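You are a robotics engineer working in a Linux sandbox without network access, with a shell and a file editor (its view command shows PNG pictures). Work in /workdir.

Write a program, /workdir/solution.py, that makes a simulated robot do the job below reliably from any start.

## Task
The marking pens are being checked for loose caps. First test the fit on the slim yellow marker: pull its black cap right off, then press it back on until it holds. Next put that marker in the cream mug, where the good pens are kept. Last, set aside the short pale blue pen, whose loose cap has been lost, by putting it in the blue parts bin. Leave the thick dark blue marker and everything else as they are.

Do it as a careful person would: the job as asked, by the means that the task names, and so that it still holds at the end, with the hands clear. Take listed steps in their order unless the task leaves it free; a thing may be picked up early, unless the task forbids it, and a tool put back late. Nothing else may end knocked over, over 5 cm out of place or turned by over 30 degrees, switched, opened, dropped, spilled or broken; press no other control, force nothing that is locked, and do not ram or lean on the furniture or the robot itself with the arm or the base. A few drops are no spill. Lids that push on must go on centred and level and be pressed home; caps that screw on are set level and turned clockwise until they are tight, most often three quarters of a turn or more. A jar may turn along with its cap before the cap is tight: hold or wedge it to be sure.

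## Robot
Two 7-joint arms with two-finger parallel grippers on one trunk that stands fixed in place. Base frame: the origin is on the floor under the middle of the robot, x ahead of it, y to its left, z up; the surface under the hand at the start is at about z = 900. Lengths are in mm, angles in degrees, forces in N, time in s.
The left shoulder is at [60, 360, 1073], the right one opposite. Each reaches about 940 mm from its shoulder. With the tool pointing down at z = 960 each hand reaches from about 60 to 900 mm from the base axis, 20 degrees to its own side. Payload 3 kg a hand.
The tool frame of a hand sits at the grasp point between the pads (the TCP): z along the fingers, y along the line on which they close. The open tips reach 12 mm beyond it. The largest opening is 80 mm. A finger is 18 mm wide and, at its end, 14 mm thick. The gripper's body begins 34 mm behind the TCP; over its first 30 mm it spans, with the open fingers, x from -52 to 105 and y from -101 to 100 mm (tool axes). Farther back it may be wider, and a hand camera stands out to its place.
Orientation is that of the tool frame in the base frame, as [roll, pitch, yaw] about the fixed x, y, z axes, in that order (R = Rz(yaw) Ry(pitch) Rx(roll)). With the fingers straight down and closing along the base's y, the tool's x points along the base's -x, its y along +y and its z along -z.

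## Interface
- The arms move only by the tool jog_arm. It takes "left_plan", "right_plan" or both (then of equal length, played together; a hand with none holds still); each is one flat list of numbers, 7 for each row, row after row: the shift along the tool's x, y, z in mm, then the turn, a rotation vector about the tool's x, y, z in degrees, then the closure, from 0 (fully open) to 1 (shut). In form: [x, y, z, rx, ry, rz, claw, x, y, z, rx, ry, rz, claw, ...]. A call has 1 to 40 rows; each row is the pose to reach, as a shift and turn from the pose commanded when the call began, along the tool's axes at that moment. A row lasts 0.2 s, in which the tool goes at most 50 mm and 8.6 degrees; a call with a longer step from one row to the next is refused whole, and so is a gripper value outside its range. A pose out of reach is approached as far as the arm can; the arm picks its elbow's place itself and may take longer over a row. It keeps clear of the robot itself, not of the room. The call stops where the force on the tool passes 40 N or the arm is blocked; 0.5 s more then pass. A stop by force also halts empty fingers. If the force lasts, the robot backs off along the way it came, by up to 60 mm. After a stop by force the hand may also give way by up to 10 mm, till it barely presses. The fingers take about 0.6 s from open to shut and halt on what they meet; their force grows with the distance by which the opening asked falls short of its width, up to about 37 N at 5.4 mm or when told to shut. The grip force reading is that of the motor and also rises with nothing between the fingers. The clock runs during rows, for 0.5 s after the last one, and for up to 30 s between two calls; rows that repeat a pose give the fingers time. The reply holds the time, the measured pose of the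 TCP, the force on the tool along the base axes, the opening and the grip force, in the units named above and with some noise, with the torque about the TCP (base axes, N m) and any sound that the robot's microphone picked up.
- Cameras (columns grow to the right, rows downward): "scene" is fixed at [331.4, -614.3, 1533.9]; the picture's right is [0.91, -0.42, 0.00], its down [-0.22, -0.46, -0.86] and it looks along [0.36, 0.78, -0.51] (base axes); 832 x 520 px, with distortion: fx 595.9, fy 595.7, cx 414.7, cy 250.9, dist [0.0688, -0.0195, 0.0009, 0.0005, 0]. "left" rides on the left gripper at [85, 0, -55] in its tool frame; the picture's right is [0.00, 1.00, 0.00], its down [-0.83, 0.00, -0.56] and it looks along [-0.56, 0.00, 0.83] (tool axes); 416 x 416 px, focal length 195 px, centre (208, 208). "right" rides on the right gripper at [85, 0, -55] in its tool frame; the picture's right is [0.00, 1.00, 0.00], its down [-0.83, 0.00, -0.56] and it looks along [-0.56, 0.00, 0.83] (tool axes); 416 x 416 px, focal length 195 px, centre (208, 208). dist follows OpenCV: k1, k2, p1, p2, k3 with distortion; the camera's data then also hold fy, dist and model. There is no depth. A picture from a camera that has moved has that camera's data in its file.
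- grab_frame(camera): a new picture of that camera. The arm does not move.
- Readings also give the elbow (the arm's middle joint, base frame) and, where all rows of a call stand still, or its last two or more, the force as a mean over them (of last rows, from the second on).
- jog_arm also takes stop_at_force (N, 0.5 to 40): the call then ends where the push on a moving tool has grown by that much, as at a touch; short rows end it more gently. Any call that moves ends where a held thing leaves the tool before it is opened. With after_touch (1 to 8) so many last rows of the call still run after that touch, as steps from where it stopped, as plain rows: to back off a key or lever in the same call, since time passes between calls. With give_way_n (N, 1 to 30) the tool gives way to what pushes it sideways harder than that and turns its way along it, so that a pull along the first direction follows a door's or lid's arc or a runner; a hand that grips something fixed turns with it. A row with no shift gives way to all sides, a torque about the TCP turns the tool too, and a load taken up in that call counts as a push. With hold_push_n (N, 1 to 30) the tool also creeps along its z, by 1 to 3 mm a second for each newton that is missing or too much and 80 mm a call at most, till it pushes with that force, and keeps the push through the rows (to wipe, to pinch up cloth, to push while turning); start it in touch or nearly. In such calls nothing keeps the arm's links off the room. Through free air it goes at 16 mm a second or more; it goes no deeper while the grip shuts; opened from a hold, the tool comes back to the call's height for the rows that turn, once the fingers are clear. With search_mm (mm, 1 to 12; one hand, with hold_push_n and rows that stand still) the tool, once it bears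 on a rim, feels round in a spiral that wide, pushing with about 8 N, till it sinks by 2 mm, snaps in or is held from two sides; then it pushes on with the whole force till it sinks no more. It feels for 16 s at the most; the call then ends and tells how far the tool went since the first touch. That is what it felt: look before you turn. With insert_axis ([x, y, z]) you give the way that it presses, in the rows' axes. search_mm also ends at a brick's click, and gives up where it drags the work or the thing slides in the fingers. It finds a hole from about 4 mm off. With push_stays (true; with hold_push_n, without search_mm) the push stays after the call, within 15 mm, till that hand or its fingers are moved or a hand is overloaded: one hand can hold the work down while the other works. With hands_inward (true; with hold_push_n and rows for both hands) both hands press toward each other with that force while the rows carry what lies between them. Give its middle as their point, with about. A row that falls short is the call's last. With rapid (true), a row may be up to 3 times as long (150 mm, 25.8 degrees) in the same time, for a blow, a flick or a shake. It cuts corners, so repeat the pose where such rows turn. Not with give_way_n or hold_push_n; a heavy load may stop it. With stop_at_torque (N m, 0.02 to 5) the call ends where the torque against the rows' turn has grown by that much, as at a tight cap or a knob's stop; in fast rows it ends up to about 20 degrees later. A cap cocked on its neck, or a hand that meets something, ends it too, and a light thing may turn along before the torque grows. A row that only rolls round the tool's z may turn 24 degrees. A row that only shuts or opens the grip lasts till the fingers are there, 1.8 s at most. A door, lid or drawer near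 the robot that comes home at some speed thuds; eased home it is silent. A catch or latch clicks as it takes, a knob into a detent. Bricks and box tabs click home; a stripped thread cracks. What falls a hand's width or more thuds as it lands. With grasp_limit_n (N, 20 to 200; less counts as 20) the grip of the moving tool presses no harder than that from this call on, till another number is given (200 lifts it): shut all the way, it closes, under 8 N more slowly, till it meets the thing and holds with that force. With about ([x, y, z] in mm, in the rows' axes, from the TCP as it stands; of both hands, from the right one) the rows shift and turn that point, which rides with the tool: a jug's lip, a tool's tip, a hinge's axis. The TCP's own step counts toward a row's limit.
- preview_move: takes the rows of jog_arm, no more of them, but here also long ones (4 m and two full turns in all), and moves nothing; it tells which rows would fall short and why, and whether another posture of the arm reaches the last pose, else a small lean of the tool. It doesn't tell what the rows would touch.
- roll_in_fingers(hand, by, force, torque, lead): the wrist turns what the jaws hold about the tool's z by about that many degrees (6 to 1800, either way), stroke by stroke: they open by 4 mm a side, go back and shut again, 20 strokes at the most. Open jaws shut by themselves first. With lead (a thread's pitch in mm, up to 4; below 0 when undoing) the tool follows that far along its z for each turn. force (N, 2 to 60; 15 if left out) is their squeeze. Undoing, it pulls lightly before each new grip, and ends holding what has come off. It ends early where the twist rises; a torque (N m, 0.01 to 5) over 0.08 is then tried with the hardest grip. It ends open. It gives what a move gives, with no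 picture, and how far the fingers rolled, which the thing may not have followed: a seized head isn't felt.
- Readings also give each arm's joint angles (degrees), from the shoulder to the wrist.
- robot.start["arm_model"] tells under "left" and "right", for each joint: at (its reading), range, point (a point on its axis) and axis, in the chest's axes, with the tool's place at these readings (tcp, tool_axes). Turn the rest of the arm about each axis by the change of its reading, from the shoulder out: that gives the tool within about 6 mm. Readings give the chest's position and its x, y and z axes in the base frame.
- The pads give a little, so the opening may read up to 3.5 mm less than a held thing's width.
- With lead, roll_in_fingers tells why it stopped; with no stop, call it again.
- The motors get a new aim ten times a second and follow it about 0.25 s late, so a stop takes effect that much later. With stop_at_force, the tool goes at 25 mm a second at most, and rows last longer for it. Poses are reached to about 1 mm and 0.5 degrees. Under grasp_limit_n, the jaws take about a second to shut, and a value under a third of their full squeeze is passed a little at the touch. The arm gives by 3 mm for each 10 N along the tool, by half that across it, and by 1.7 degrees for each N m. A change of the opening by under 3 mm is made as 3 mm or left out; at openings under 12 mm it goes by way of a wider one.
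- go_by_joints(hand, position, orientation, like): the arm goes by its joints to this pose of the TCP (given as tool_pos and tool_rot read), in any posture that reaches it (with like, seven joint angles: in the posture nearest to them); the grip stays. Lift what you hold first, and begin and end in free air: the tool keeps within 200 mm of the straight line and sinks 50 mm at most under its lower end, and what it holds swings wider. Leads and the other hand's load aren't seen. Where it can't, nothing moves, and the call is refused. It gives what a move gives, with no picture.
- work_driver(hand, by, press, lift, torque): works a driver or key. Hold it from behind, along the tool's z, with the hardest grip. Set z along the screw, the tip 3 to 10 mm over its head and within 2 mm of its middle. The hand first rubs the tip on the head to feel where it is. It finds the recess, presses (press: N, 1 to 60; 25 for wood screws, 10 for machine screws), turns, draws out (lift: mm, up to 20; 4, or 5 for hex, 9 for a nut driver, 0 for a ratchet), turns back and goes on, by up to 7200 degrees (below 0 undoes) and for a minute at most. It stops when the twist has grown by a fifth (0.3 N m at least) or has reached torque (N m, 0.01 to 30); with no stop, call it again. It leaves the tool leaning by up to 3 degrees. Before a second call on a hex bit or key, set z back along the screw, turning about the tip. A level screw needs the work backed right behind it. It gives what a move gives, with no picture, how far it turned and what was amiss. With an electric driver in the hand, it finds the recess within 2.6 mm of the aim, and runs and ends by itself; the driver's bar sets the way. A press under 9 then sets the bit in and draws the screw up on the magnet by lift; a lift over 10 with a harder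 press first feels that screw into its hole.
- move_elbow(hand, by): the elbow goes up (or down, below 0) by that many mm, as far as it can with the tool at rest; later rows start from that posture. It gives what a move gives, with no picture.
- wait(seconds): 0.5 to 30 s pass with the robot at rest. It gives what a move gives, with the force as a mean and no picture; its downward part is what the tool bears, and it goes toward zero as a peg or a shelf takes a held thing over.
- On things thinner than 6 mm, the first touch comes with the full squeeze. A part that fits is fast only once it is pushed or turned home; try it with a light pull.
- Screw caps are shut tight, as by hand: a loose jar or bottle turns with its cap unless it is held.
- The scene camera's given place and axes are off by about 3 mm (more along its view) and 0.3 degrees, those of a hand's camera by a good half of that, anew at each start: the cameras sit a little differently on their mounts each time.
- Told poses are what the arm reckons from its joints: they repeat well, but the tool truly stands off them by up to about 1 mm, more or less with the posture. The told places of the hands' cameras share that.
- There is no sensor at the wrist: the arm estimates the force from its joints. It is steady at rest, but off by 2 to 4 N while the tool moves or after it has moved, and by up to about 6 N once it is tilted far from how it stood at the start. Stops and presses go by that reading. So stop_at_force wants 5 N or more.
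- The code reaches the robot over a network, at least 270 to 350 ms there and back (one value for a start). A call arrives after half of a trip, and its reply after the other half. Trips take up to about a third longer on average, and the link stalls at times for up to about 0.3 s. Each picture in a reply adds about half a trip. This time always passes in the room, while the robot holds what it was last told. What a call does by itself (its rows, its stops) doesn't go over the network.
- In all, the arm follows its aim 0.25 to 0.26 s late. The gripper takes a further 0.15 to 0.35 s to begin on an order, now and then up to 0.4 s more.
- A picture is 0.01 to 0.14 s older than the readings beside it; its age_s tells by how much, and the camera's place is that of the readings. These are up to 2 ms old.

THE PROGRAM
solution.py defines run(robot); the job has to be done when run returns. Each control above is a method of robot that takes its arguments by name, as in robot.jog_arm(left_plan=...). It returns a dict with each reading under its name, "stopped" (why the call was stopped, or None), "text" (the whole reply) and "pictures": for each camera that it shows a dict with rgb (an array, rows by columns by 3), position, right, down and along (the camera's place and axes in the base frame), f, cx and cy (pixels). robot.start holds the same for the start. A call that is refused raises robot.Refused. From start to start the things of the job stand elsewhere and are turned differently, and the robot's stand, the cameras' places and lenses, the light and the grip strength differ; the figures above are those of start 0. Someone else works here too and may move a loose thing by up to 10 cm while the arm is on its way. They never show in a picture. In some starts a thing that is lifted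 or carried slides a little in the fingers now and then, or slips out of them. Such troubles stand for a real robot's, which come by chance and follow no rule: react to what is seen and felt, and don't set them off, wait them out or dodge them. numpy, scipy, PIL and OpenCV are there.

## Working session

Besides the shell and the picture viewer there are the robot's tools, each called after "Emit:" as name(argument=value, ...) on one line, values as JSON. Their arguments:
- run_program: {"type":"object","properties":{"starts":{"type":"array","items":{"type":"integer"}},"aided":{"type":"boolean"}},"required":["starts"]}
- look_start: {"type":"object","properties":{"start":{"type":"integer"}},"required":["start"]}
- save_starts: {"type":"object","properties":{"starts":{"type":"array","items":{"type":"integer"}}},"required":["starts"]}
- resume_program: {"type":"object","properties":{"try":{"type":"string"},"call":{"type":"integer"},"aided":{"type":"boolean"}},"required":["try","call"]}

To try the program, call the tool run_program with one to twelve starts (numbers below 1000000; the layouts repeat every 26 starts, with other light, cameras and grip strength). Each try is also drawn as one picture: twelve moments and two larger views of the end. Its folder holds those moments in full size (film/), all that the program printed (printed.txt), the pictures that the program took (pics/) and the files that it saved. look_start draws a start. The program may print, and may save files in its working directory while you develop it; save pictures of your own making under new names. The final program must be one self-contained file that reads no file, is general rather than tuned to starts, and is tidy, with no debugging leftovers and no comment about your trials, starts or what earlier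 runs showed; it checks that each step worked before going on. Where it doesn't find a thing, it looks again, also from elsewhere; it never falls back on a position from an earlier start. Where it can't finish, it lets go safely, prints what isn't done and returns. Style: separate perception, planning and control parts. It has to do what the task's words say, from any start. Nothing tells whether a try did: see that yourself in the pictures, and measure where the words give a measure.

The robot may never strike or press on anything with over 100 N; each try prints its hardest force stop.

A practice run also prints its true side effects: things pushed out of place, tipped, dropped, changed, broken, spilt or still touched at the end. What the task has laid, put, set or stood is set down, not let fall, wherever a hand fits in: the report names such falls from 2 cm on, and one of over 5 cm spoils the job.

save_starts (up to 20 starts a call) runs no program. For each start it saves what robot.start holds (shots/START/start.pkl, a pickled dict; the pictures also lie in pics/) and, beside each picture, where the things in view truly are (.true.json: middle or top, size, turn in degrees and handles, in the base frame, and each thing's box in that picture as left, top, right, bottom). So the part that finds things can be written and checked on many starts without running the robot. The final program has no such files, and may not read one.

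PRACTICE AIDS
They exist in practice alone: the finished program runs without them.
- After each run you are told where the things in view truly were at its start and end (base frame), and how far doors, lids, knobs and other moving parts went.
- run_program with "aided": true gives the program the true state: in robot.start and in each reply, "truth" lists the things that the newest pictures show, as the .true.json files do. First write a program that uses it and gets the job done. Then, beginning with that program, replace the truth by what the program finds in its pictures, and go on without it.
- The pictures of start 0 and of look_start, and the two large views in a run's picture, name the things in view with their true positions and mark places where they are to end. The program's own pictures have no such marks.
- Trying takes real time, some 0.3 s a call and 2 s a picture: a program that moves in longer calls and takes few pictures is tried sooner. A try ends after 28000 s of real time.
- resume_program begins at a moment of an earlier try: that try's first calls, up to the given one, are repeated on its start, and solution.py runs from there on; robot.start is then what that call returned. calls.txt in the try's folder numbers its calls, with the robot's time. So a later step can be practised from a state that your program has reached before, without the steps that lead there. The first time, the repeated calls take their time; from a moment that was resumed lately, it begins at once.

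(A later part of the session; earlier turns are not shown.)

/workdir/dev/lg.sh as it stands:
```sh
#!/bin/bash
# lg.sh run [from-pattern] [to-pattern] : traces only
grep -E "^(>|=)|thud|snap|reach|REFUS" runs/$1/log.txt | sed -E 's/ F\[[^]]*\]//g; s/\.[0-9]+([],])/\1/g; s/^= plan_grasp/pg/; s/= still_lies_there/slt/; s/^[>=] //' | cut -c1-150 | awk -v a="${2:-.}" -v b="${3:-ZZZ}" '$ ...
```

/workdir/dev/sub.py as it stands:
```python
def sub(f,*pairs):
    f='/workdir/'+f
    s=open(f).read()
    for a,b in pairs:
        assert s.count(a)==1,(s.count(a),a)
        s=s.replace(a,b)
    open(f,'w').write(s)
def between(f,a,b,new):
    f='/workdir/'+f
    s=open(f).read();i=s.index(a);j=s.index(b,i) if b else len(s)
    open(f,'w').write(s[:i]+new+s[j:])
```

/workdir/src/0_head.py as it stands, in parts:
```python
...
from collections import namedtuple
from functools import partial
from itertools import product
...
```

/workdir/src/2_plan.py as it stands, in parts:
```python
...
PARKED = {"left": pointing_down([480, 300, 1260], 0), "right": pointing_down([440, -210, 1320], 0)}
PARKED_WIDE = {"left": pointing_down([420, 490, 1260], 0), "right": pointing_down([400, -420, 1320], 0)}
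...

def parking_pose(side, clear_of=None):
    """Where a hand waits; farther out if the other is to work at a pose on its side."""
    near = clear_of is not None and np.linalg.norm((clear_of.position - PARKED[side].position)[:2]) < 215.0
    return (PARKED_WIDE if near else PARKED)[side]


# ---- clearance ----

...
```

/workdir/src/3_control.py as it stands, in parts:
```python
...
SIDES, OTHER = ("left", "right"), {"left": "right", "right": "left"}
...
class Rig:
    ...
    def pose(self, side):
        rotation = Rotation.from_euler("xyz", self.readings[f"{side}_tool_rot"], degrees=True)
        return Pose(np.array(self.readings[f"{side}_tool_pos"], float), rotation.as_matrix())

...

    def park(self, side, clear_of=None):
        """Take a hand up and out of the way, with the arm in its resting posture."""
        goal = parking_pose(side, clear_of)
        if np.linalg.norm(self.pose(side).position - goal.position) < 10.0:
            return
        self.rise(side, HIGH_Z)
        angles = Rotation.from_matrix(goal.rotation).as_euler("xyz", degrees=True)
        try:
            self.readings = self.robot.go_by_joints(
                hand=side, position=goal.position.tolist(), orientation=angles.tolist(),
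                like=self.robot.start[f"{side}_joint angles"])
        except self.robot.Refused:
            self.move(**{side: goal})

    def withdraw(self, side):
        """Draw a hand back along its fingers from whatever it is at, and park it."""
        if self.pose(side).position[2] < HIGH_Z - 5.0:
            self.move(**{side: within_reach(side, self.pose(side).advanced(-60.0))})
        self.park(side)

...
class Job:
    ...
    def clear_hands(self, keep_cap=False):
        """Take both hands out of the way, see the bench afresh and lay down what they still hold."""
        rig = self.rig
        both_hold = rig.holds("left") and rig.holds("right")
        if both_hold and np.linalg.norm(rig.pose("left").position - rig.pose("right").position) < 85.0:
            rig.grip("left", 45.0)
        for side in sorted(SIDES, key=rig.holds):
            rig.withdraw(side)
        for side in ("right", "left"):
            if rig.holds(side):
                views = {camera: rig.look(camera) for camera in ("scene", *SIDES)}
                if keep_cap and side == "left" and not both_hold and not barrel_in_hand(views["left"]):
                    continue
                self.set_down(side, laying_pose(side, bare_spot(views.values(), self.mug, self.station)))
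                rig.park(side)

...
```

Emit:
run_program(starts=[1,3,7,10,13,16,20,23], aided=true)

```text
start 1: the program ran to its end; ended at 363 s after 197 calls; force stops 0; side effects: none; picture: runs/024_start1/film.png
truly, at the start (base frame, mm): bullet marker middle [610.0, 18.0, 908.0], turned -90.0 degrees; mug middle [517.0, 141.0, 947.0], turned -175.0 degrees; flux pen middle [532.0, -129.0, 910.0], turned -67.0 degrees; parts bin middle [839.0, 43.0, 962.0], turned -68.0 degrees; kitchen scale tare button middle [664.0, -235.0, 919.0], slid to -0.0 (shut 0.0, open 2.0); aluminium block middle [610.0, -340.0, 915.0], turned -90.0 degrees; kitchen scale middle [750.0, -180.0, 909.0], turned -90.0 degrees; paint marker middle [517.0, 249.0, 912.0], turned -91.0 degrees; bullet marker cap middle [642.0, 33.0, 908.0], turned -134.0 degrees; paint marker cap middle [555.0, 273.0, 912.0], turned -136.0 degrees
truly, at the end (base frame, mm): bullet marker middle [472.0, -44.0, 908.0], turned -66.0 degrees; mug middle [517.0, 141.0, 947.0], turned -175.0 degrees; flux pen middle [532.0, -129.0, 910.0], turned -67.0 degrees; parts bin middle [839.0, 43.0, 962.0], turned -68.0 degrees; paint marker middle [517.0, 249.0, 912.0], turned -91.0 degrees; paint marker cap middle [555.0, 273.0, 912.0], turned -136.0 degrees; bullet marker cap middle [552.0, 61.0, 916.0], turned -72.0 degrees; sanding block middle [780.0, 270.0, 915.0], turned -85.0 degrees; sponge middle [750.0, 430.0, 916.0]; guide rail middle [580.0, 600.0, 907.0], turned -90.0 degrees
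truly, parts that move: kitchen scale tare button slides from 0 (shut) to 2 (open) mm: -0 at the start, -0 to -0 on the way, -0 at the end; spray bottle trigger turns from 0 (shut) to 20 (open) degrees: -0 at the start, -0 to -0 on the way, -0 at the end
drop ['left']
Setback: the yellow marker has slipped out of the left hand.
Setback: the left hand did not reach its place.
Setback: the left hand did not reach its place.
Setback: the left hand did not reach its place.
Setback: the left hand did not reach its place.
Setback: the left hand did not reach its place.
Setback: the left hand did not reach its place.
Setback: the left hand did not reach its place.
Setback: the left hand did not reach its place.
Setback: the left hand did not reach its place.
Setback: the left hand did not reach its place.
Setback: the left hand did not reach its place.
Setback: the left hand did not reach its place.
Setback: the left hand did not reach its place.
Setback: the left hand did not reach its place.
Setback: the left hand did not reach its place.
Setback: the left hand did not reach its place.
Setback: the left hand did not reach its place.
Setback: the left hand did not reach its place.
Setback: the left hand did not reach its place.
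Setback: the left hand did not reach its place.
Setback: the left hand did not reach its place.
Setback: the left hand did not reach its place.
Stopping, because there were too many setbacks.
Setback while clearing the hands: the left hand did not reach its place.
Setback while clearing the hands: the left hand did not reach its place.
Setback while clearing the hands: the left hand did not reach its place.
Not done: test the marker's cap and put the marker in the mug; put the pale blue pen in the bin.
time 362.8 pics 77

start 3: the program ran to its end; ended at 412 s after 183 calls; force stops 0; side effects: none; picture: runs/024_start3/film.png
truly, at the start (base frame, mm): bullet marker middle [610.0, -32.0, 908.0], turned -90.0 degrees; mug middle [677.0, 200.0, 947.0], turned 98.0 degrees; flux pen middle [532.0, -179.0, 910.0], turned -67.0 degrees; parts bin middle [850.0, 20.0, 962.0], turned -90.0 degrees; paint marker middle [517.0, 199.0, 912.0], turned -91.0 degrees; paint marker cap middle [555.0, 223.0, 912.0], turned -136.0 degrees; kitchen scale tare button middle [664.0, -285.0, 919.0], slid to -0.0 (shut 0.0, open 2.0)
truly, at the end (base frame, mm): bullet marker middle [682.0, 182.0, 951.0], turned 134.0 degrees; mug middle [677.0, 200.0, 947.0], turned 98.0 degrees; flux pen middle [871.0, 45.0, 914.0], turned 100.0 degrees; parts bin middle [850.0, 20.0, 962.0], turned -90.0 degrees; bullet marker cap middle [682.0, 182.0, 986.0], turned -34.0 degrees; paint marker cap middle [555.0, 223.0, 912.0], turned -136.0 degrees; paint marker middle [517.0, 199.0, 912.0], turned -91.0 degrees; spray bottle trigger middle [883.0, 410.0, 1125.0], turned to -0.0 degrees (shut 0.0, open 20.0); guide rail middle [580.0, 550.0, 907.0], turned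 -90.0 degrees; sponge middle [750.0, 380.0, 916.0]; desk fan vanes middle [787.0, 614.0, 1165.0], turned to 0.0 degrees (shut 0.0, open 180.0)
truly, parts that move: kitchen scale tare button slides from 0 (shut) to 2 (open) mm: -0 at the start, -0 to -0 on the way, -0 at the end; spray bottle trigger turns from 0 (shut) to 20 (open) degrees: -0 at the start, -0 to -0 on the way, -0 at the end; desk fan vanes turns from 0 (shut) to 180 (open) degrees: 0 at the start, 0 to 0 on the way, 0 at the end; desk fan speed dial turns from 0 (shut) to 120 (open) degrees: 0 at the start, 0 to 0 on the way, 0 at the end
drop ['left']
Setback: the yellow marker has slipped out of the left hand.
The job is done.
time 412.1 pics 38

start 7: the program ran to its end; ended at 203 s after 125 calls; force stops 0; side effects: none; picture: runs/024_start7/film.png
truly, at the start (base frame, mm): bullet marker middle [660.0, 18.0, 908.0], turned -90.0 degrees; mug middle [654.0, 372.0, 947.0], turned 5.0 degrees; flux pen middle [582.0, -129.0, 910.0], turned -67.0 degrees; parts bin middle [875.0, 36.0, 962.0], turned 99.0 degrees; kitchen scale tare button middle [714.0, -235.0, 919.0], slid to -0.0 (shut 0.0, open 2.0); paint marker middle [567.0, 249.0, 912.0], turned -91.0 degrees; aluminium block middle [660.0, -340.0, 915.0], turned -90.0 degrees; paint marker cap middle [605.0, 273.0, 912.0], turned -136.0 degrees; kitchen scale middle [800.0, -180.0, 909.0], turned -90.0 degrees; bullet marker cap middle [692.0, 33.0, 908.0], turned -134.0 degrees
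truly, at the end (base frame, mm): bullet marker middle [596.0, 77.0, 908.0], turned -163.0 degrees; mug middle [654.0, 372.0, 947.0], turned 5.0 degrees; flux pen middle [582.0, -129.0, 910.0], turned -67.0 degrees; parts bin middle [875.0, 36.0, 962.0], turned 99.0 degrees; paint marker middle [567.0, 249.0, 912.0], turned -91.0 degrees; bullet marker cap middle [505.0, 43.0, 908.0], turned -150.0 degrees; paint marker cap middle [605.0, 273.0, 912.0], turned -136.0 degrees; sanding block middle [830.0, 270.0, 915.0], turned -85.0 degrees; sponge middle [800.0, 430.0, 916.0]
truly, parts that move: kitchen scale tare button slides from 0 (shut) to 2 (open) mm: -0 at the start, -0 to -0 on the way, -0 at the end; spray bottle trigger turns from 0 (shut) to 20 (open) degrees: -0 at the start, -0 to -0 on the way, -0 at the end; desk fan vanes turns from 0 (shut) to 180 (open) degrees: 0 at the start, 0 to 0 on the way, 0 at the end; desk fan speed dial turns from 0 (shut) to 120 (open) degrees: 0 at the start, 0 to 0 on the way, 0 at the end
drop ['right', 'left']
Setback: the yellow marker has slipped out of the left hand.
Setback: the left hand did not reach its place.
Setback: the left hand did not reach its place.
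Setback: the left hand did not reach its place.
Setback: the left hand did not reach its place.
Setback: the left hand did not reach its place.
Setback: the left hand did not reach its place.
Setback: the left hand did not reach its place.
Setback: the left hand did not reach its place.
Setback: the left hand did not reach its place.
Setback: the left hand did not reach its place.
Setback: the left hand did not reach its place.
Setback: the left hand did not reach its place.
Setback: the left hand did not reach its place.
Setback: the left hand did not reach its place.
Setback: the left hand did not reach its place.
Setback: the left hand did not reach its place.
Setback: the left hand did not reach its place.
Setback: the left hand did not reach its place.
Setback: the left hand did not reach its place.
Setback: the left hand did not reach its place.
Setback: the left hand did not reach its place.
Setback: the left hand did not reach its place.
Stopping, because there were too many setbacks.
Setback while clearing the hands: the left hand did not reach its place.
Setback while clearing the hands: the left hand did not reach its place.
Setback while clearing the hands: the left hand did not reach its place.
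Not done: test the marker's cap and put the marker in the mug; put the pale blue pen in the bin.
time 202.7 pics 22

start 10: the program ran to its end; ended at 750 s after 336 calls; force stops 0; side effects: none; picture: runs/024_start10/film.png
truly, at the start (base frame, mm): bullet marker middle [660.0, 68.0, 908.0], turned -90.0 degrees; mug middle [560.0, 174.0, 947.0], turned -19.0 degrees; flux pen middle [582.0, -79.0, 910.0], turned -67.0 degrees; parts bin middle [900.0, 120.0, 962.0], turned -90.0 degrees; paint marker middle [567.0, 299.0, 912.0], turned -91.0 degrees; paint marker cap middle [605.0, 323.0, 912.0], turned -136.0 degrees; kitchen scale tare button middle [714.0, -185.0, 919.0], slid to -0.0 (shut 0.0, open 2.0); aluminium block middle [660.0, -290.0, 915.0], turned -90.0 degrees; bullet marker cap middle [692.0, 83.0, 908.0], turned -134.0 degrees
truly, at the end (base frame, mm): bullet marker middle [544.0, 182.0, 951.0], turned 136.0 degrees; mug middle [560.0, 174.0, 947.0], turned -19.0 degrees; flux pen middle [853.0, 122.0, 914.0], turned 8.0 degrees; parts bin middle [900.0, 120.0, 962.0], turned -90.0 degrees; bullet marker cap middle [544.0, 182.0, 986.0], turned 161.0 degrees; paint marker middle [567.0, 299.0, 912.0], turned -91.0 degrees; paint marker cap middle [605.0, 323.0, 912.0], turned -136.0 degrees
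truly, parts that move: kitchen scale tare button slides from 0 (shut) to 2 (open) mm: -0 at the start, -0 to -0 on the way, -0 at the end
drop ['left']
Setback: the yellow marker has slipped out of the left hand.
Setback: the cap did not go back on.
The job is done.
time 749.5 pics 67

start 13: the program ran to its end; ended at 447 s after 191 calls; force stops 0; side effects: flux pen was let fall 2 cm into its place; picture: runs/024_start13/film.png
truly, at the start (base frame, mm): bullet marker middle [660.0, 18.0, 908.0], turned -90.0 degrees; mug middle [716.0, 273.0, 947.0], turned -168.0 degrees; flux pen middle [582.0, -129.0, 910.0], turned -67.0 degrees; parts bin middle [932.0, 61.0, 962.0], turned -169.0 degrees; paint marker middle [567.0, 249.0, 912.0], turned -91.0 degrees; paint marker cap middle [605.0, 273.0, 912.0], turned -136.0 degrees; aluminium block middle [660.0, -340.0, 915.0], turned -90.0 degrees
truly, at the end (base frame, mm): mug middle [716.0, 273.0, 947.0], turned -168.0 degrees; flux pen middle [882.0, 124.0, 914.0], turned -147.0 degrees; parts bin middle [932.0, 61.0, 962.0], turned -169.0 degrees; paint marker middle [567.0, 249.0, 912.0], turned -91.0 degrees; paint marker cap middle [605.0, 273.0, 912.0], turned -136.0 degrees; bullet marker cap middle [733.0, 278.0, 986.0], turned -78.0 degrees
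truly, parts that move: spray bottle trigger turns from 0 (shut) to 20 (open) degrees: -0 at the start, -0 to -0 on the way, -0 at the end; desk fan vanes turns from 0 (shut) to 180 (open) degrees: 0 at the start, 0 to 0 on the way, 0 at the end; desk fan speed dial turns from 0 (shut) to 120 (open) degrees: 0 at the start, 0 to 0 on the way, 0 at the end; kitchen scale tare button slides from 0 (shut) to 2 (open) mm: -0 at the start, -0 to -0 on the way, -0 at the end
drop ['left']
Setback: the yellow marker has slipped out of the left hand.
The job is done.
time 447.2 pics 42

start 16: the program ran to its end; ended at 249 s after 120 calls; force stops 0; side effects: none; picture: runs/024_start16/film.png
truly, at the start (base frame, mm): bullet marker middle [660.0, 68.0, 908.0], turned -90.0 degrees; mug middle [628.0, 203.0, 947.0], turned -1.0 degrees; flux pen middle [582.0, -79.0, 910.0], turned -67.0 degrees; parts bin middle [869.0, 143.0, 962.0], turned -75.0 degrees; paint marker middle [567.0, 299.0, 912.0], turned -91.0 degrees; paint marker cap middle [605.0, 323.0, 912.0], turned -136.0 degrees; kitchen scale tare button middle [714.0, -185.0, 919.0], slid to -0.0 (shut 0.0, open 2.0); aluminium block middle [660.0, -290.0, 915.0], turned -90.0 degrees; bullet marker cap middle [692.0, 83.0, 908.0], turned -134.0 degrees; kitchen scale middle [800.0, -130.0, 909.0], turned -90.0 degrees
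truly, at the end (base frame, mm): bullet marker middle [627.0, 122.0, 908.0], turned 172.0 degrees; mug middle [628.0, 203.0, 947.0], turned -1.0 degrees; flux pen middle [582.0, -79.0, 910.0], turned -67.0 degrees; parts bin middle [869.0, 143.0, 962.0], turned -75.0 degrees; paint marker middle [567.0, 299.0, 912.0], turned -91.0 degrees; paint marker cap middle [605.0, 323.0, 912.0], turned -136.0 degrees; bullet marker cap middle [603.0, 113.0, 908.0], turned -15.0 degrees
truly, parts that move: kitchen scale tare button slides from 0 (shut) to 2 (open) mm: -0 at the start, -0 to -0 on the way, -0 at the end; spray bottle trigger turns from 0 (shut) to 20 (open) degrees: -0 at the start, -0 to -0 on the way, -0 at the end
Setback: a move was stopped (stopped in row 5 (right hand): the held thing left the tool; the commanded pose is now the measured one).
drop ['right', 'left']
Setback: the yellow marker has slipped out of the left hand.
Stopping, because the marker's cap is nowhere to be seen.
Not done: test the marker's cap and put the marker in the mug; put the pale blue pen in the bin.
time 249.1 pics 55

start 20: the program ran to its end; ended at 303 s after 157 calls; force stops 0; side effects: none; picture: runs/024_start20/film.png
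truly, at the start (base frame, mm): bullet marker middle [660.0, 68.0, 908.0], turned -90.0 degrees; mug middle [720.0, 200.0, 947.0], turned -1.0 degrees; flux pen middle [582.0, -79.0, 910.0], turned -67.0 degrees; parts bin middle [956.0, 99.0, 962.0], turned 177.0 degrees; paint marker middle [567.0, 299.0, 912.0], turned -91.0 degrees; paint marker cap middle [605.0, 323.0, 912.0], turned -136.0 degrees; aluminium block middle [660.0, -290.0, 915.0], turned -90.0 degrees; bullet marker cap middle [692.0, 83.0, 908.0], turned -134.0 degrees; kitchen scale tare button middle [714.0, -185.0, 919.0], slid to -0.0 (shut 0.0, open 2.0)
truly, at the end (base frame, mm): bullet marker middle [584.0, 50.0, 908.0], turned -66.0 degrees; mug middle [720.0, 200.0, 947.0], turned -1.0 degrees; flux pen middle [582.0, -79.0, 910.0], turned -67.0 degrees; parts bin middle [956.0, 99.0, 962.0], turned 177.0 degrees; paint marker middle [567.0, 299.0, 912.0], turned -91.0 degrees; paint marker cap middle [605.0, 323.0, 912.0], turned -136.0 degrees; bullet marker cap middle [601.0, 217.0, 908.0], turned 179.0 degrees
truly, parts that move: kitchen scale tare button slides from 0 (shut) to 2 (open) mm: -0 at the start, -0 to -0 on the way, -0 at the end
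drop ['left']
Setback: the yellow marker has slipped out of the left hand.
Stopping, because the marker's cap is nowhere to be seen.
Not done: test the marker's cap and put the marker in the mug; put the pale blue pen in the bin.
time 303.2 pics 82

start 23: the program ran to its end; ended at 221 s after 105 calls; force stops 0; side effects: none; picture: runs/024_start23/film.png
truly, at the start (base frame, mm): bullet marker middle [660.0, 18.0, 908.0], turned -90.0 degrees; mug middle [704.0, 162.0, 947.0], turned 90.0 degrees; flux pen middle [582.0, -129.0, 910.0], turned -67.0 degrees; parts bin middle [900.0, 70.0, 962.0], turned -90.0 degrees; paint marker cap middle [605.0, 273.0, 912.0], turned -136.0 degrees; paint marker middle [567.0, 249.0, 912.0], turned -91.0 degrees; kitchen scale tare button middle [714.0, -235.0, 919.0], slid to -0.0 (shut 0.0, open 2.0); aluminium block middle [660.0, -340.0, 915.0], turned -90.0 degrees; spray bottle trigger middle [933.0, 460.0, 1125.0], turned to -0.0 degrees (shut 0.0, open 20.0); sanding block middle [830.0, 270.0, 915.0], turned -85.0 degrees; sponge middle [800.0, 430.0, 916.0]; bullet marker cap middle [692.0, 33.0, 908.0], turned -134.0 degrees; kitchen scale middle [800.0, -180.0, 909.0], turned -90.0 degrees
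truly, at the end (base frame, mm): bullet marker middle [587.0, 69.0, 908.0], turned 5.0 degrees; mug middle [704.0, 162.0, 947.0], turned 90.0 degrees; flux pen middle [582.0, -129.0, 910.0], turned -67.0 degrees; parts bin middle [900.0, 70.0, 962.0], turned -90.0 degrees; paint marker middle [567.0, 249.0, 912.0], turned -91.0 degrees; paint marker cap middle [605.0, 273.0, 912.0], turned -136.0 degrees
truly, parts that move: kitchen scale tare button slides from 0 (shut) to 2 (open) mm: -0 at the start, -0 to -0 on the way, -0 at the end; spray bottle trigger turns from 0 (shut) to 20 (open) degrees: -0 at the start, -0 to -0 on the way, -0 at the end
drop ['right', 'left']
Setback: the yellow marker has slipped out of the left hand.
Stopping, because the marker's cap is nowhere to be seen.
Not done: test the marker's cap and put the marker in the mug; put the pale blue pen in the bin.
time 220.5 pics 53
```

```bash
cd /workdir && grep -n "" runs/024_start7/log.txt | sed -n '28,110p' | cut -c1-230
```

```text
28:19 t45 L[599.5,73.3,1105.8] F[-0,-2,-4] w40.6 r[598.8,4.9,1043.8] F[-0,-0,-1] w18.2  
29:20 t47 L[598.6,48,1080.8] F[-1,0,-1] w40.6 r[598.7,5,1043.8] F[-1,0,-2] w18.2  
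30:21 t49 L[598.8,47.9,1080.8] F[-0,0,-1] w16.3 r[598.7,4.9,1043.7] F[-1,-0,-2] w18.2  
31:> pull_off
32:22 t54 L[599.1,90.3,1123] F[0,-2,-3] w16.3 r[598.8,4.9,1043.7] F[-0,0,-1] w18.2  heard: pop
33:23 t55 l[599.2,90.4,1122.9] F[0,-2,-4] w16.3 R[598.8,5,1043.8] F[-0,0,-1] w40.0  heard: thud
34:24 t57 l[599.2,90.4,1122.9] F[0,-2,-3] w16.3 R[598.8,5,1043.8] F[-0,0,-1] w0.0  
35:25 t59 L[599.2,90.4,1122.9] F[1,-2,-3] w40.3 r[598.8,5,1043.8] F[-0,0,-1] w0.0  heard: thud
36:26 t61 L[599.2,90.4,1122.9] F[1,-2,-3] w0.0 r[598.8,5,1043.8] F[-0,0,-1] w0.0  
37:> recover
38:> clear_hands
39:go_by_joints left [0,-24,6,115,3,88,6]
40:27 t64 l[480.4,300.4,1259.4] F[-0,-2,1] w0.0 r[598.7,4.9,1043.8] F[-1,0,-1] w0.0  
41:28 t66 l[480.6,300.2,1259.4] F[0,-2,1] w0.0 R[597.9,-37,1086.8] F[-1,1,-1] w0.0  
42:29 t67 l[480.7,300.1,1259.4] F[0,-2,1] w0.0 R[598.7,-37.4,1124] F[0,0,-2] w0.0  
43:go_by_joints right [24,-24,-2,106,-1,97,22]
44:30 t71 l[480.5,300,1259.5] F[-0,-2,2] w0.0 r[439.3,-210.1,1320.1] F[0,0,0] w0.0  
45:31 t72 L[479.4,300.5,1260.6] F[0,-1,0] w0.0 R[440.6,-210.2,1320.1] F[-0,-1,0] w0.0  
46:32 PIC p04_scene 
47:33 PIC p05_left 
48:34 PIC p06_right 
49:> regain_cap
50:> measure
51:35 t76 L[480,300,1259.5] F[-0,-1,1] w0.0 R[440.1,-210.1,1320.2] F[0,-0,0] w0.0  
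52:36 PIC p07_scene 
53:37 PIC p08_left 
54:38 PIC p09_right 
55:= plan_grasp right [601.4,56.1,913,106.9] 35 True pen [599.6,61.8]
56:39 t84 l[480.1,300.4,1259.6] F[-1,-1,1] w0.0 R[593.2,80.6,1044] F[-0,0,0] w0.0  
57:40 PIC p10_right 
58:= plan_grasp right [600.1,55.1,913,107.9] 35 True pen [598.2,60.8]
59:= is_uncapped True
60:> present
61:> measure
62:41 t86 l[480.1,300,1259.6] F[-1,-1,1] w0.0 R[593.6,79.5,1124.7] F[0,0,-0] w0.0  
63:go_by_joints right [18,-24,3,106,1,97,20]
64:42 t89 l[480,299.6,1259.8] F[-2,-1,0] w0.0 r[439.6,-210.4,1319.8] F[-0,1,0] w0.0  
65:43 t90 L[480.2,299.7,1259.6] F[-1,-0,-1] w0.0 R[440.3,-209.2,1320] F[0,0,-0] w0.0  
66:44 PIC p11_scene 
67:45 PIC p12_left 
68:46 PIC p13_right 
69:47 t99 L[673.8,135.7,1045.9] F[-0,0,1] w0.0 r[440.1,-209.6,1320.5] F[-1,-1,0] w0.0  
70:48 PIC p14_left 
71:= plan_grasp left [669.5,180.1,913,-131.2] 71 False pen [683,168.2]
72:49 t102 L[669,180,1045.4] F[0,-2,0] w0.0 r[440.2,-209.6,1320.4] F[-1,-0,0] w0.0  
73:50 PIC p15_left 
74:51 t108 L[617.8,44.2,1042.8] F[0,1,0] w0.0 r[440.1,-209.5,1320.5] F[-0,-1,0] w0.0  
75:52 PIC p16_left 
76:= mouth_area 113.53 axis 42
77:53 t111 L[812.3,215.8,1041.4] F[-2,-0,-0] w0.0 r[439.6,-209.7,1320.6] F[-1,-0,1] w0.0  
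78:54 PIC p17_left 
79:= mouth_area 102.82 axis -138
80:= plan_grasp left [669.2,180.8,913,-138.1] 71 False pen [681.2,167.4]
81:> try_grasp
82:55 t114 L[812.4,215.6,1041.1] F[-1,0,-1] w71.0 r[439.9,-209.6,1320.4] F[-1,0,0] w0.0  
83:56 t118 L[669.9,179.6,1041.8] F[1,0,-0] w71.0 r[440,-209.6,1320.4] F[-0,-0,0] w0.0  
84:57 t122 L[668.9,181,955.4] F[0,1,0] w71.0 r[439.9,-209.7,1320.4] F[-1,-0,0] w0.0  
85:58 PIC p18_left 
86:= still_lies_there True
87:59 t126 L[668.9,181,912.6] F[-1,0,0] w71.0 r[439.9,-209.6,1320.4] F[-1,-0,0] w0.0  
88:60 t128 L[669,181,913] F[-1,0,0] w15.7 r[439.9,-209.6,1320.4] F[-1,-0,0] w0.0  
89:61 t129 L[669.1,181.3,1042.4] F[-0,1,-0] w15.7 r[440,-209.6,1320.4] F[-0,1,-1] w0.0  
90:62 PIC p19_scene  cap@l[8.3,1.1,4.4]t91
91:63 PIC p20_right  cap@l[8.3,1.1,4.4]t91
92:> set_down
93:64 t132 L[669.4,181.1,1059.2] F[0,1,-1] w15.7 r[440.1,-209.6,1320.4] F[1,0,-1] w0.0  
94:65 t135 L[507.8,37.4,1124.9] F[-0,1,-0] w16.0 r[440.7,-209.6,1320.3] F[0,0,1] w0.0  
95:66 t144 L[508.6,37.3,913.4] F[-1,-0,2] w15.4 r[440.4,-209.7,1320.4] F[-1,0,-1] w0.0  
96:67 t146 L[508.7,37.4,913.6] F[-1,-0,2] w44.5 r[440.5,-209.7,1320.4] F[-1,0,-1] w0.0  
97:68 t148 L[508.4,37.3,1060.6] F[-0,-1,-0] w44.5 r[440.6,-209.7,1320.3] F[-0,-0,-0] w0.0  
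98:> measure
99:= plan_grasp right [531.5,32.5,913,120] 35 True pen [523.5,46.3]
100:69 t150 L[509.4,37,1124.8] F[0,-0,-0] w44.5 r[440.7,-209.8,1320.4] F[-1,-0,-0] w0.0  
101:go_by_joints left [2,-24,5,115,2,88,6]
102:70 t152 l[479.6,300,1260.5] F[-0,-0,-1] w44.5 r[440.5,-209.2,1320.4] F[-0,-0,-0] w0.0  
103:71 t157 l[479.7,300.3,1259.8] F[-0,1,0] w44.5 R[519.9,54,1044.5] F[0,1,1] w0.0  
104:72 PIC p21_right 
105:go_by_joints left [3,-32,-16,121,-9,91,-10]
106:73 t160 l[420.3,489.2,1260] F[-0,-1,-0] w44.5 r[519.5,53.2,1044.6] F[-0,-0,-0] w0.0  
107:74 t164 l[420.4,489.1,1259.9] F[-0,-1,1] w44.5 R[480.4,177.8,1041.9] F[0,-0,-1] w0.0  
108:75 PIC p22_right 
109:= mouth_area 47.36 axis -59
110:REFUSED go_by_joints it found no way there; nothing moved
```

```bash
cd /workdir && grep -n "" runs/024_start7/log.txt | sed -n '108,122p' | cut -c1-400; echo; grep -n -A8 -m1 "REFUSED" runs/024_start1/log.txt | cut -c1-400;  grep -n -B8 -m1 "REFUSED" runs/024_start1/log.txt | cut -c1-300; grep -c REFUSED runs/0[12]*/log.txt | grep -v ":0"
```

```text
108:75 PIC p22_right 
109:= mouth_area 47.36 axis -59
110:REFUSED go_by_joints it found no way there; nothing moved
111:77 t168 L[471.9,322.6,1260.7] F[0,1,0] w44.5 r[480,178.5,1042.3] F[-1,0,0] w0.0  left hand out of reach, approached as far as the arm can: row 6 (row 6: the arm would meet the other arm; short by 23.0 mm and 0.0 degrees)
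112:> recover
113:> clear_hands
114:REFUSED go_by_joints it found no way there; nothing moved
115:79 t169 L[472.5,321.6,1260.3] F[0,1,0] w44.5 r[479.9,178.5,1042.2] F[-1,0,0] w0.0  left hand out of reach, approached as far as the arm can: row 1 (row 1: the arm would meet the other arm; short by 23.0 mm and 0.0 degrees)
116:> recover
117:> clear_hands
118:REFUSED go_by_joints it found no way there; nothing moved
119:81 t170 L[472.3,322.1,1260.4] F[-0,1,-0] w44.5 r[479.9,178.5,1042.3] F[-1,0,0] w0.0  left hand out of reach, approached as far as the arm can: row 1 (row 1: the arm would meet the other arm; short by 23.0 mm and 0.0 degrees)
120:> recover
121:> clear_hands
122:REFUSED go_by_joints it found no way there; nothing moved

186:REFUSED go_by_joints it found no way there; nothing moved
187-149 t330 L[458.5,367.6,1259.7] F[-1,0,-0] w0.0 r[459.6,223.3,1044.6] F[-0,-0,-2] w44.7  left hand out of reach, approached as far as the arm can: row 4 (row 4: the arm would meet the other arm; short by 4.0 mm and 0.0 degrees)
188-> recover
189-> clear_hands
190-REFUSED go_by_joints it found no way there; nothing moved
191-151 t331 L[458.9,366.3,1259.6] F[-1,0,-0] w0.0 r[459.5,223.3,1044.5] F[-0,-0,-2] w44.7  left hand out of reach, approached as far as the arm can: row 1 (row 1: the arm would meet the other arm; short by 22.0 mm and 0.0 degrees)
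192-> recover
193-> clear_hands
194-REFUSED go_by_joints it found no way there; nothing moved
178-142 PIC p74_scene 
179-143 PIC p75_left 
180-144 PIC p76_right 
181-= plan_grasp right [415.9,231,913,-8.8] 35 True pen [431.7,228.5]
182-go_by_joints left [6,-32,-18,120,-10,91,-10]
183-145 t322 l[421.2,489.5,1260.3] F[-1,-0,-1] w0.0 r[659.5,-180.7,1158.4] F[1,-1,-1] w44.7  
184-146 t326 l[420.8,489.8,1260.4] F[-1,0,-1] w0.0 R[459.5,223.6,1044.9] F[-0,-2,-1] w44.7  
185-147 PIC p77_right 
186:REFUSED go_by_joints it found no way there; nothing moved
runs/024_start1/log.txt:25
runs/024_start7/log.txt:25
```

View /workdir/runs/024_start7/film.png

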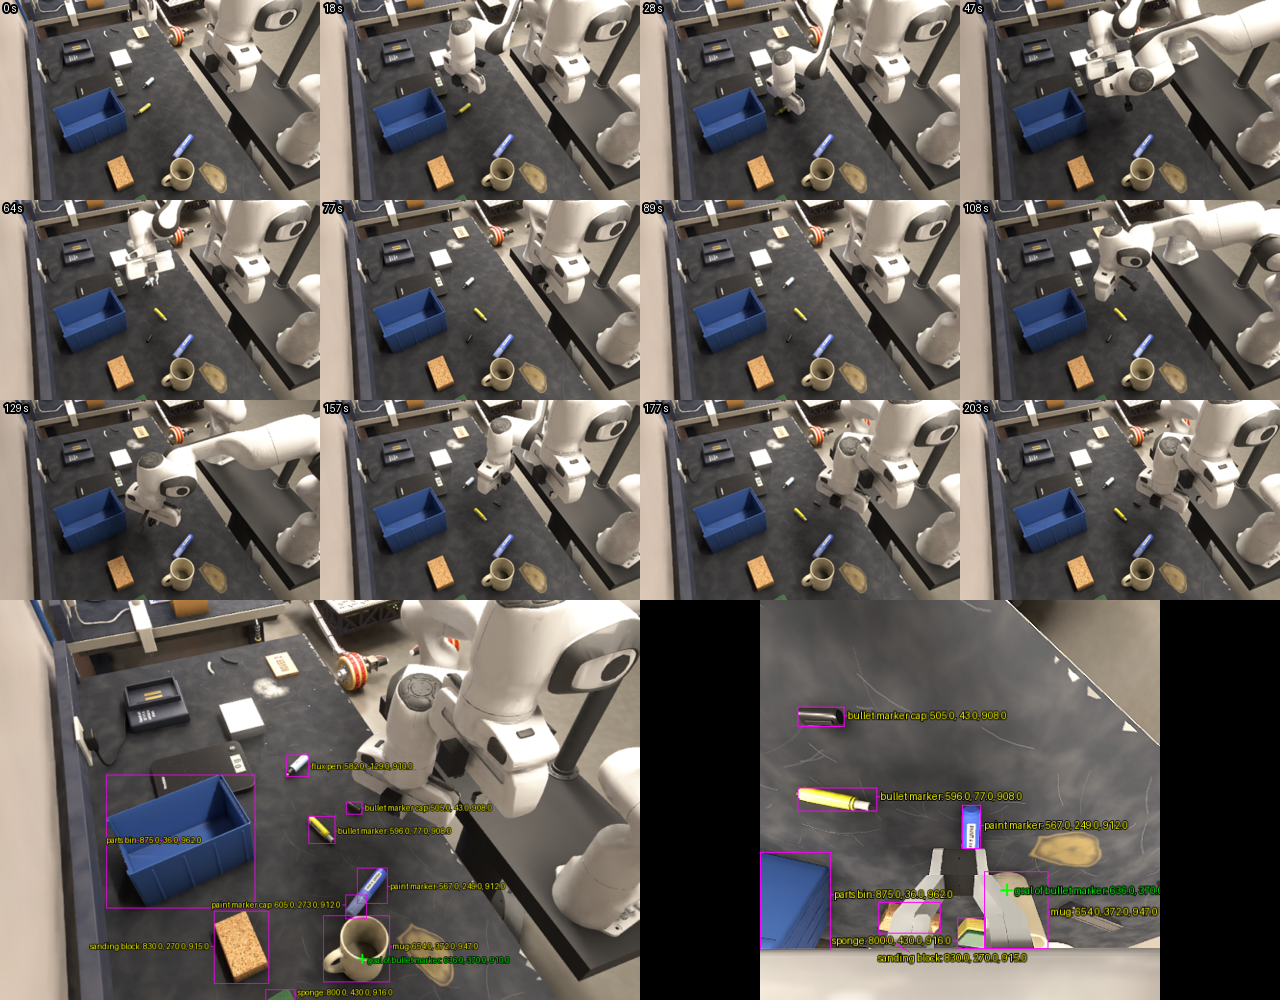

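```bash
cd /workdir && python3 - <<'E'
import sys,re; sys.path.insert(0,'dev')
from sub import sub, between
between('src/2_plan.py','def parking_pose','# ---- clearance','''def parking_pose(side, others):
    """Where a hand waits; farther out if one of the other hand's poses is on its side."""
    near = any(np.linalg.norm((pose.position - PARKED[side].position)[:2]) < 215.0 for pose in others)
    return (PARKED_WIDE if near else PARKED)[side]


''')
sub('src/3_control.py',
('''    def park(self, side, clear_of=None):
        """Take a hand up and out of the way, with the arm in its resting posture."""
        goal = parking_pose(side, clear_of)
''','''    def park(self, side, *coming):
        """Take a hand up and out of the other's way, which is to go to the `coming` poses."""
        goal = parking_pose(side, [self.pose(OTHER[side]), *coming])
'''),
('''        for side in sorted(SIDES, key=rig.holds):
            rig.withdraw(side)
''','''        first, second = sorted(SIDES, key=rig.holds)
        with suppress(Setback):  # the second hand may be in its way
            rig.withdraw(first)
        rig.withdraw(second)
        rig.withdraw(first)
'''))
s=open('src/3_control.py').read().replace(', clear_of=',', ');open('src/3_control.py','w').write(s)
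sub('src/0_head.py',('from functools','from contextlib import suppress\nfrom functools'))
E
grep -n "park(" src/3_control.py; ls runs | wc -l; grep -l -E "held thing left|slipped" runs/*/printed.txt | wc -l; for f in runs/0{0,1}*/printed.txt runs/020*/printed.txt; do l=$(grep -h -E "Setback" $f | cut -c1-110 | tr '\n' '|'); [ -n "$l" ] && echo "$(dirname $f | cut -c6-) $l"; done
```

```text
110:    def park(self, side, *coming):
128:        self.park(side)
248:            self.rig.park(side)
313:        rig.park(OTHER[side], pose)
351:        rig.park(OTHER[side], start)
361:        rig.park(OTHER[side], grasp.pose)
379:        rig.park(OTHER[side], pose)
439:        rig.park("right")
577:                rig.park(side)
88
29
008_start15 Setback: the pen could not be brought low enough in the bin.|Setback: the left hand did not reach its place.|Setback: the left hand did not reach its place.|Setback: the left hand did not reach its place.|
009_start8 Setback: the end of the yellow marker is not where it should be.|Setback: a move was stopped (stopped in row 17 (right hand): the held thing left the tool; the commanded pose |Setback: a move was stopped (stopped in row 14 (right hand): the held thing left the tool; the commanded pose |
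010_start39 Setback: a move was stopped (stopped in row 17 (right hand): the held thing left the tool; the commanded pose |Setback: a move was stopped (stopped in row 7 (left hand): the held thing left the tool; the commanded pose is|
010_start43 Setback: a move was stopped (stopped in row 4 (right hand): the held thing left the tool; the commanded pose i|Setback: a move was stopped (stopped in row 3 (left hand): the held thing left the tool; the commanded pose is|
010_start47 Setback: a move was stopped (stopped in row 4 (right hand): the held thing left the tool; the commanded pose i|Setback: a move was stopped (stopped in row 13 (right hand): the held thing left the tool; the commanded pose |Setback: a move was stopped (stopped in row 4 (right hand): the held thing left the tool; the commanded pose i|Setback: the pale blue pen could not be picked up.|Setback: the pale blue pen could not be picked up.|Setback: the pale blue pen could not be picked up.|Setback: the pale blue pen could not be picked up.|Setback: the pale blue pen could not be picked up.|Setback: the pale blue pen could not be picked up.|Setback: the pale blue pen could not be picked up.|Setback: the pale blue pen could not be picked up.|Setback: the pale blue pen could not be picked up.|Setback: the pale blue pen could not be picked up.|
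012_start39 Setback: a move was stopped (stopped in row 20 (right hand): the held thing left the tool; the commanded pose |
012_start47 Setback: a move was stopped (stopped in row 3 (left hand): the held thing left the tool; the commanded pose is|
014_start54 Setback: a move was stopped (stopped in row 17 (right hand): the held thing left the tool; the commanded pose |
014_start60 Setback: the cap did not go back on.|
020_start12     raise Setback(f"a move was stopped ({self.readings['stopped']})")|<run_path>.Setback: a move was stopped (stopped in row 2 (right hand): the held thing left the tool; the comma|
020_start5     raise Setback(f"the {side} hand did not reach its place")|<run_path>.Setback: the right hand did not reach its place|
```

```bash
cd /workdir && ls runs | tr '\n' ' '; echo; cat dev/pm.py; for r in 024_start1 024_start20 024_start16 024_start23; do echo == $r; dev/lg.sh $r | cut -c1-1500; done
```

```text
003_start0 004_start0 005_start0 006_start0 007_start10 007_start11 007_start13 007_start15 007_start17 007_start2 007_start20 007_start21 007_start8 007_start9 008_start0 008_start15 009_start15 009_start20 009_start7 009_start8 010_start27 010_start28 010_start35 010_start36 010_start39 010_start43 010_start46 010_start47 011_start43 012_start39 012_start47 013_start47 014_start52 014_start53 014_start54 014_start55 014_start56 014_start57 014_start58 014_start59 014_start60 014_start61 014_start62 014_start63 015_start56 016_start57 017_start57 018_start57 019_start0 019_start39 019_start43 019_start47 019_start60 019_start8 020_start1 020_start12 020_start14 020_start2 020_start3 020_start5 020_start6 020_start9 021_start1 021_start14 021_start16 021_start3 021_start5 021_start6 022_start10 022_start13 022_start18 022_start19 022_start4 022_start7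 023_start15 023_start19 023_start2 023_start22 023_start24 023_start9 024_start1 024_start10 024_start13 024_start16 024_start20 024_start23 024_start3 024_start7 
import pickle,cv2,numpy as np,sys,glob
# pm.py run ncols numbers...
r,n=sys.argv[1],int(sys.argv[2]);ims=[]
for k in sys.argv[3:]:
    rr=r
    if ':' in k: rr,k=k.split(':')
    f=glob.glob(f'/workdir/runs/{rr}/p{int(k):02d}_*.pkl')[0];im=pickle.load(open(f,'rb'))['pic']['rgb'][:,:,::-1].copy()
    if im.shape[0]!=416: im=cv2.resize(im,(666,416))[:,125:541].copy()
    cv2.putText(im,rr[4:]+' '+f.split('/')[-1][:-4],(4,410),0,.5,(0,255,255));ims.append(im)
while len(ims)%n: ims.append(ims[0]*0)
cv2.imwrite('/workdir/dev/z.png',np.vstack([np.hstack(ims[i:i+n]) for i in range(0,len(ims),n)]))
== 024_start1
look_at_mug mug [535,144] bin [839,39,22]|present|measure|pg right [595,0,913,23] 59 True pen [596,13]|pg right [596,-0,913,24] 59 True pen [596,13]|try_grasp|slt True|take_end|pull_off|23 t52 L[547,88,1122] w39.9 r[547,1,1042] w16.8  heard: thud|recover|clear_hands|set_down|regain_cap|measure|pg right [454,-53,913,28] 35 True pen [459,-50]|pg right [454,-52,913,29] 35 True pen [460,-49]|is_uncapped True|present|measure|pg None|pg right [409,230,913,-4] 35 True pen [425,229]|pg left [663,-92,913,50] 35 False pen [653,-104]|pg None|pg None|pg right [476,-16,913,-30] 35 True pen [490,-24]|pg right [415,231,913,-8] 35 True pen [431,228]|REFUSED go_by_joints it found no way there; nothing moved|149 t330 L[458,367,1259] w0.0 r[459,223,1044] w44.7  left hand out of reach, approached as far as the arm can: row 4 (row 4: the arm would meet the ot|recover|clear_hands|REFUSED go_by_joints it found no way there; nothing moved|151 t331 L[458,366,1259] w0.0 r[459,223,1044] w44.7  left hand out of reach, approached as far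 as the arm can: row 1 (row 1: the arm would meet the ot|recover|clear_hands|REFUSED go_by_joints it found no way there; nothing moved|153 t333 L[458,366,1259] w0.0 r[459,223,1044] w44.7  left hand out of reach, approached as far as the arm can: row 1 (row 1: the arm would meet the ot|recover|clear_hands|REFUSED go_by_joints it found no way there; nothing moved|155 t334 L[458,366,1259] w0.0 r[459,223,1044] w44.7  left hand out of reach, approached as far as the arm can: ro
== 024_start20
look_at_mug mug [703,201] bin [949,100,-93]|present|measure|pg right [641,62,913,23] 35 True pen [646,64]|pg right [642,59,913,25] 35 True pen [648,61]|try_grasp|slt True|take_end|pull_off|23 t54 L[599,138,1123] w40.3 r[598,52,1043] w17.9  heard: thud|recover|clear_hands|set_down|regain_cap|measure|pg right [565,41,913,30] 35 True pen [571,44]|pg right [567,39,913,30] 35 True pen [572,42]|is_uncapped True|present|measure|pg None|pg None|pg right [614,70,913,149] 35 True pen [600,78]|pg None|pg right [584,77,913,-20] 35 True pen [599,71]|pg None|pg right [584,77,913,-20] 35 True pen [599,71]|pg None|clear_hands
== 024_start16
look_at_mug mug [610,203] bin [869,140,12]|present|measure|pg right [645,53,913,24] 47 True pen [648,61]|pg right [647,48,913,24] 59 True pen [647,62]|try_grasp|slt True|13 t30 L[508,273,1240] w80.0 R[635,48,1042] w0.0 STOP heard: thud, thud|recover|clear_hands|present|measure|pg right [647,49,913,47] 35 True pen [651,54]|pg right [645,47,913,46] 35 True pen [649,51]|try_grasp|slt True|take_end|pull_off|45 t89 l[600,135,1122] w16.0 R[599,50,1042] w39.8  heard: thud|47 t93 L[600,135,1122] w39.8 r[599,50,1042] w0.0  heard: thud|recover|clear_hands|regain_cap|measure|pg right [630,100,913,80] 47 True pen [625,106]|pg right [622,94,913,82] 35 True pen [624,108]|is_uncapped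 True|present|measure|pg right [590,97,913,84] 35 True pen [592,113]|clear_hands
== 024_start23
look_at_mug mug [703,144] bin [902,63,-0]|present|measure|pg right [644,5,913,25] 35 True pen [650,7]|pg right [641,10,913,24] 35 True pen [647,12]|try_grasp|slt True|take_end|pull_off|23 t56 l[599,81,1121] w16.2 R[600,-3,1043] w40.0  heard: thud|25 t60 L[599,81,1121] w40.3 r[600,-3,1043] w0.0  heard: thud|recover|clear_hands|regain_cap|measure|pg right [590,46,913,95] 35 True pen [590,52]|pg right [588,48,913,95] 35 True pen [587,54]|is_uncapped True|present|measure|pg None|pg None|pg left [585,97,913,-106] 35 False pen [588,109]|clear_hands
```

```bash
cd /workdir && for r in 024_start1 024_start20 024_start16; do grep -E "PIC|plan_grasp|> measure" runs/$r/log.txt | sed -E 's/.*PIC //; s/= plan_grasp/pg/' | tr '\n' ' ' | cut -c1-1700; echo; echo; done
```

```text
p01_left  > measure pg right [595.9,0.3,913,23.4] 59 True pen [596.6,13.7] p02_right  pg right [596.5,-0.4,913,24.9] 59 True pen [596.9,13] p03_right  p04_scene  marker@r[-21,0,3.1]t92 p05_left  marker@r[-20,0,3.1]t92 p06_right  marker@r[-20,0,3.1]t92 p07_scene  p08_left  p09_right  > measure p10_scene  p11_left  p12_right  pg right [454.2,-53.5,913,28.3] 35 True pen [459.4,-50.7] p13_right  pg right [454.8,-52.9,913,29.8] 35 True pen [460,-49.9] > measure p14_scene  p15_left  p16_right  pg None p17_scene  p18_left  p19_right  p20_scene  p21_left  p22_right  p23_scene  p24_left  p25_right  p26_scene  p27_left  p28_right  p29_scene  p30_left  p31_right  p32_scene  p33_left  p34_right  pg right [409.9,230.2,913,-4] 35 True pen [425.9,229.1] p35_right  pg left [663.3,-92.2,913,50.4] 35 False pen [653.1,-104.5] p36_left  pg None p37_scene  p38_left  p39_right  p40_scene  p41_left  p42_right  p43_scene  p44_left  p45_right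  p46_scene  p47_left  p48_right  p49_scene  p50_left  p51_right  pg None p52_scene  p53_left  p54_right  p55_scene  p56_left  p57_right  p58_scene  p59_left  p60_right  pg right [476.2,-16,913,-30.3] 35 True pen [490,-24.1] p61_right  p62_scene  p63_left  p64_right  p65_scene  p66_left  p67_right  p68_scene  p69_left  p70_right  p71_scene  p72_left  p73_right  p74_scene  p75_left  p76_right  pg right [415.9,231,913,-8.8] 35 True pen [431.7,228.5] p77_right  


p01_left  > measure pg right [641.3,62.3,913,23.9] 35 True pen [646.8,64.8] p02_right  pg right [642.5,59.2,913,25] 35 True pen [648,61.8] p03_right  p04_scene  marker@r[-20,0.1,4.1]t90 p05_left  marker@r[-20,0.1,4.1]t90 p06_right  marker@r[-20,0.1,4.1]t90 p07_scene  p08_left  p09_right  > measure p10_scene  p11_left  p12_right  pg right [565.8,41.6,913,30.3] 35 True pen [571,44.6] p13_right  pg right [567.6,39.4,913,30.2] 35 True pen [572.8,42.4] > measure p14_scene  p15_left  p16_right  pg None p17_scene  p18_left  p19_right  pg None p20_scene  p21_left  p22_right  p23_scene  p24_left  p25_right  p26_scene  p27_left  p28_right  p29_scene  p30_left  p31_right  p32_scene  p33_left  p34_right  p35_scene  p36_left  p37_right  pg right [614.3,70.9,913,149.9] 35 True pen [600.4,78.9] p38_right  pg None p39_scene  p40_left  p41_right  p42_scene  p43_left  p44_right  p45_scene  p46_left  p47_right  p48_scene  p49_left  p50_right  pg right [584.8,77.2,913,-20.3] 35 True pen [599.8,71.6] p51_right  pg None p52_scene  p53_left  p54_right  p55_scene  p56_left  p57_right  p58_scene  p59_left  p60_right  p61_scene  p62_left  p63_right  pg right [584.6,77.1,913,-20.3] 35 True pen [599.6,71.6] p64_right  pg None p65_scene  p66_left  p67_right  p68_scene  p69_left  p70_right  p71_scene  p72_left  p73_right  p74_scene  p75_left  p76_right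  p77_scene  p78_left  p79_right  p80_scene  p81_left  p82_right  


p01_left  > measure pg right [645.2,53.3,913,24.7] 47 True pen [648.1,61.3] p02_right  pg right [647.4,48.8,913,24.4] 59 True pen [647.9,62.2] p03_right  p04_scene  p05_left  p06_right  > measure p07_scene  p08_left  p09_right  pg right [647.7,49.9,913,47.2] 35 True pen [651.8,54.3] p10_right  pg right [645.5,47.5,913,46.6] 35 True pen [649.6,51.8] p11_right  p12_scene  p13_left  p14_right  > measure p15_scene  p16_left  p17_right  pg right [630.5,100,913,80.9] 47 True pen [625.5,106.9] p18_right  pg right [622.6,94.6,913,82.1] 35 True pen [624.6,108.5] > measure p19_scene  p20_left  p21_right  p22_scene  p23_left  p24_right  p25_scene  p26_left  p27_right  p28_scene  p29_left  p30_right  p31_scene  p32_left  p33_right  p34_scene  p35_left  p36_right  pg right [590.6,97.4,913,84.6] 35 True pen [592.1,113.3] p37_right  p38_scene  p39_left  p40_right  p41_scene  p42_left  p43_right  p44_scene  p45_left  p46_right  p47_scene  p48_left  p49_right  p50_scene  p51_left  p52_right  p53_scene  p54_left  p55_right  
```

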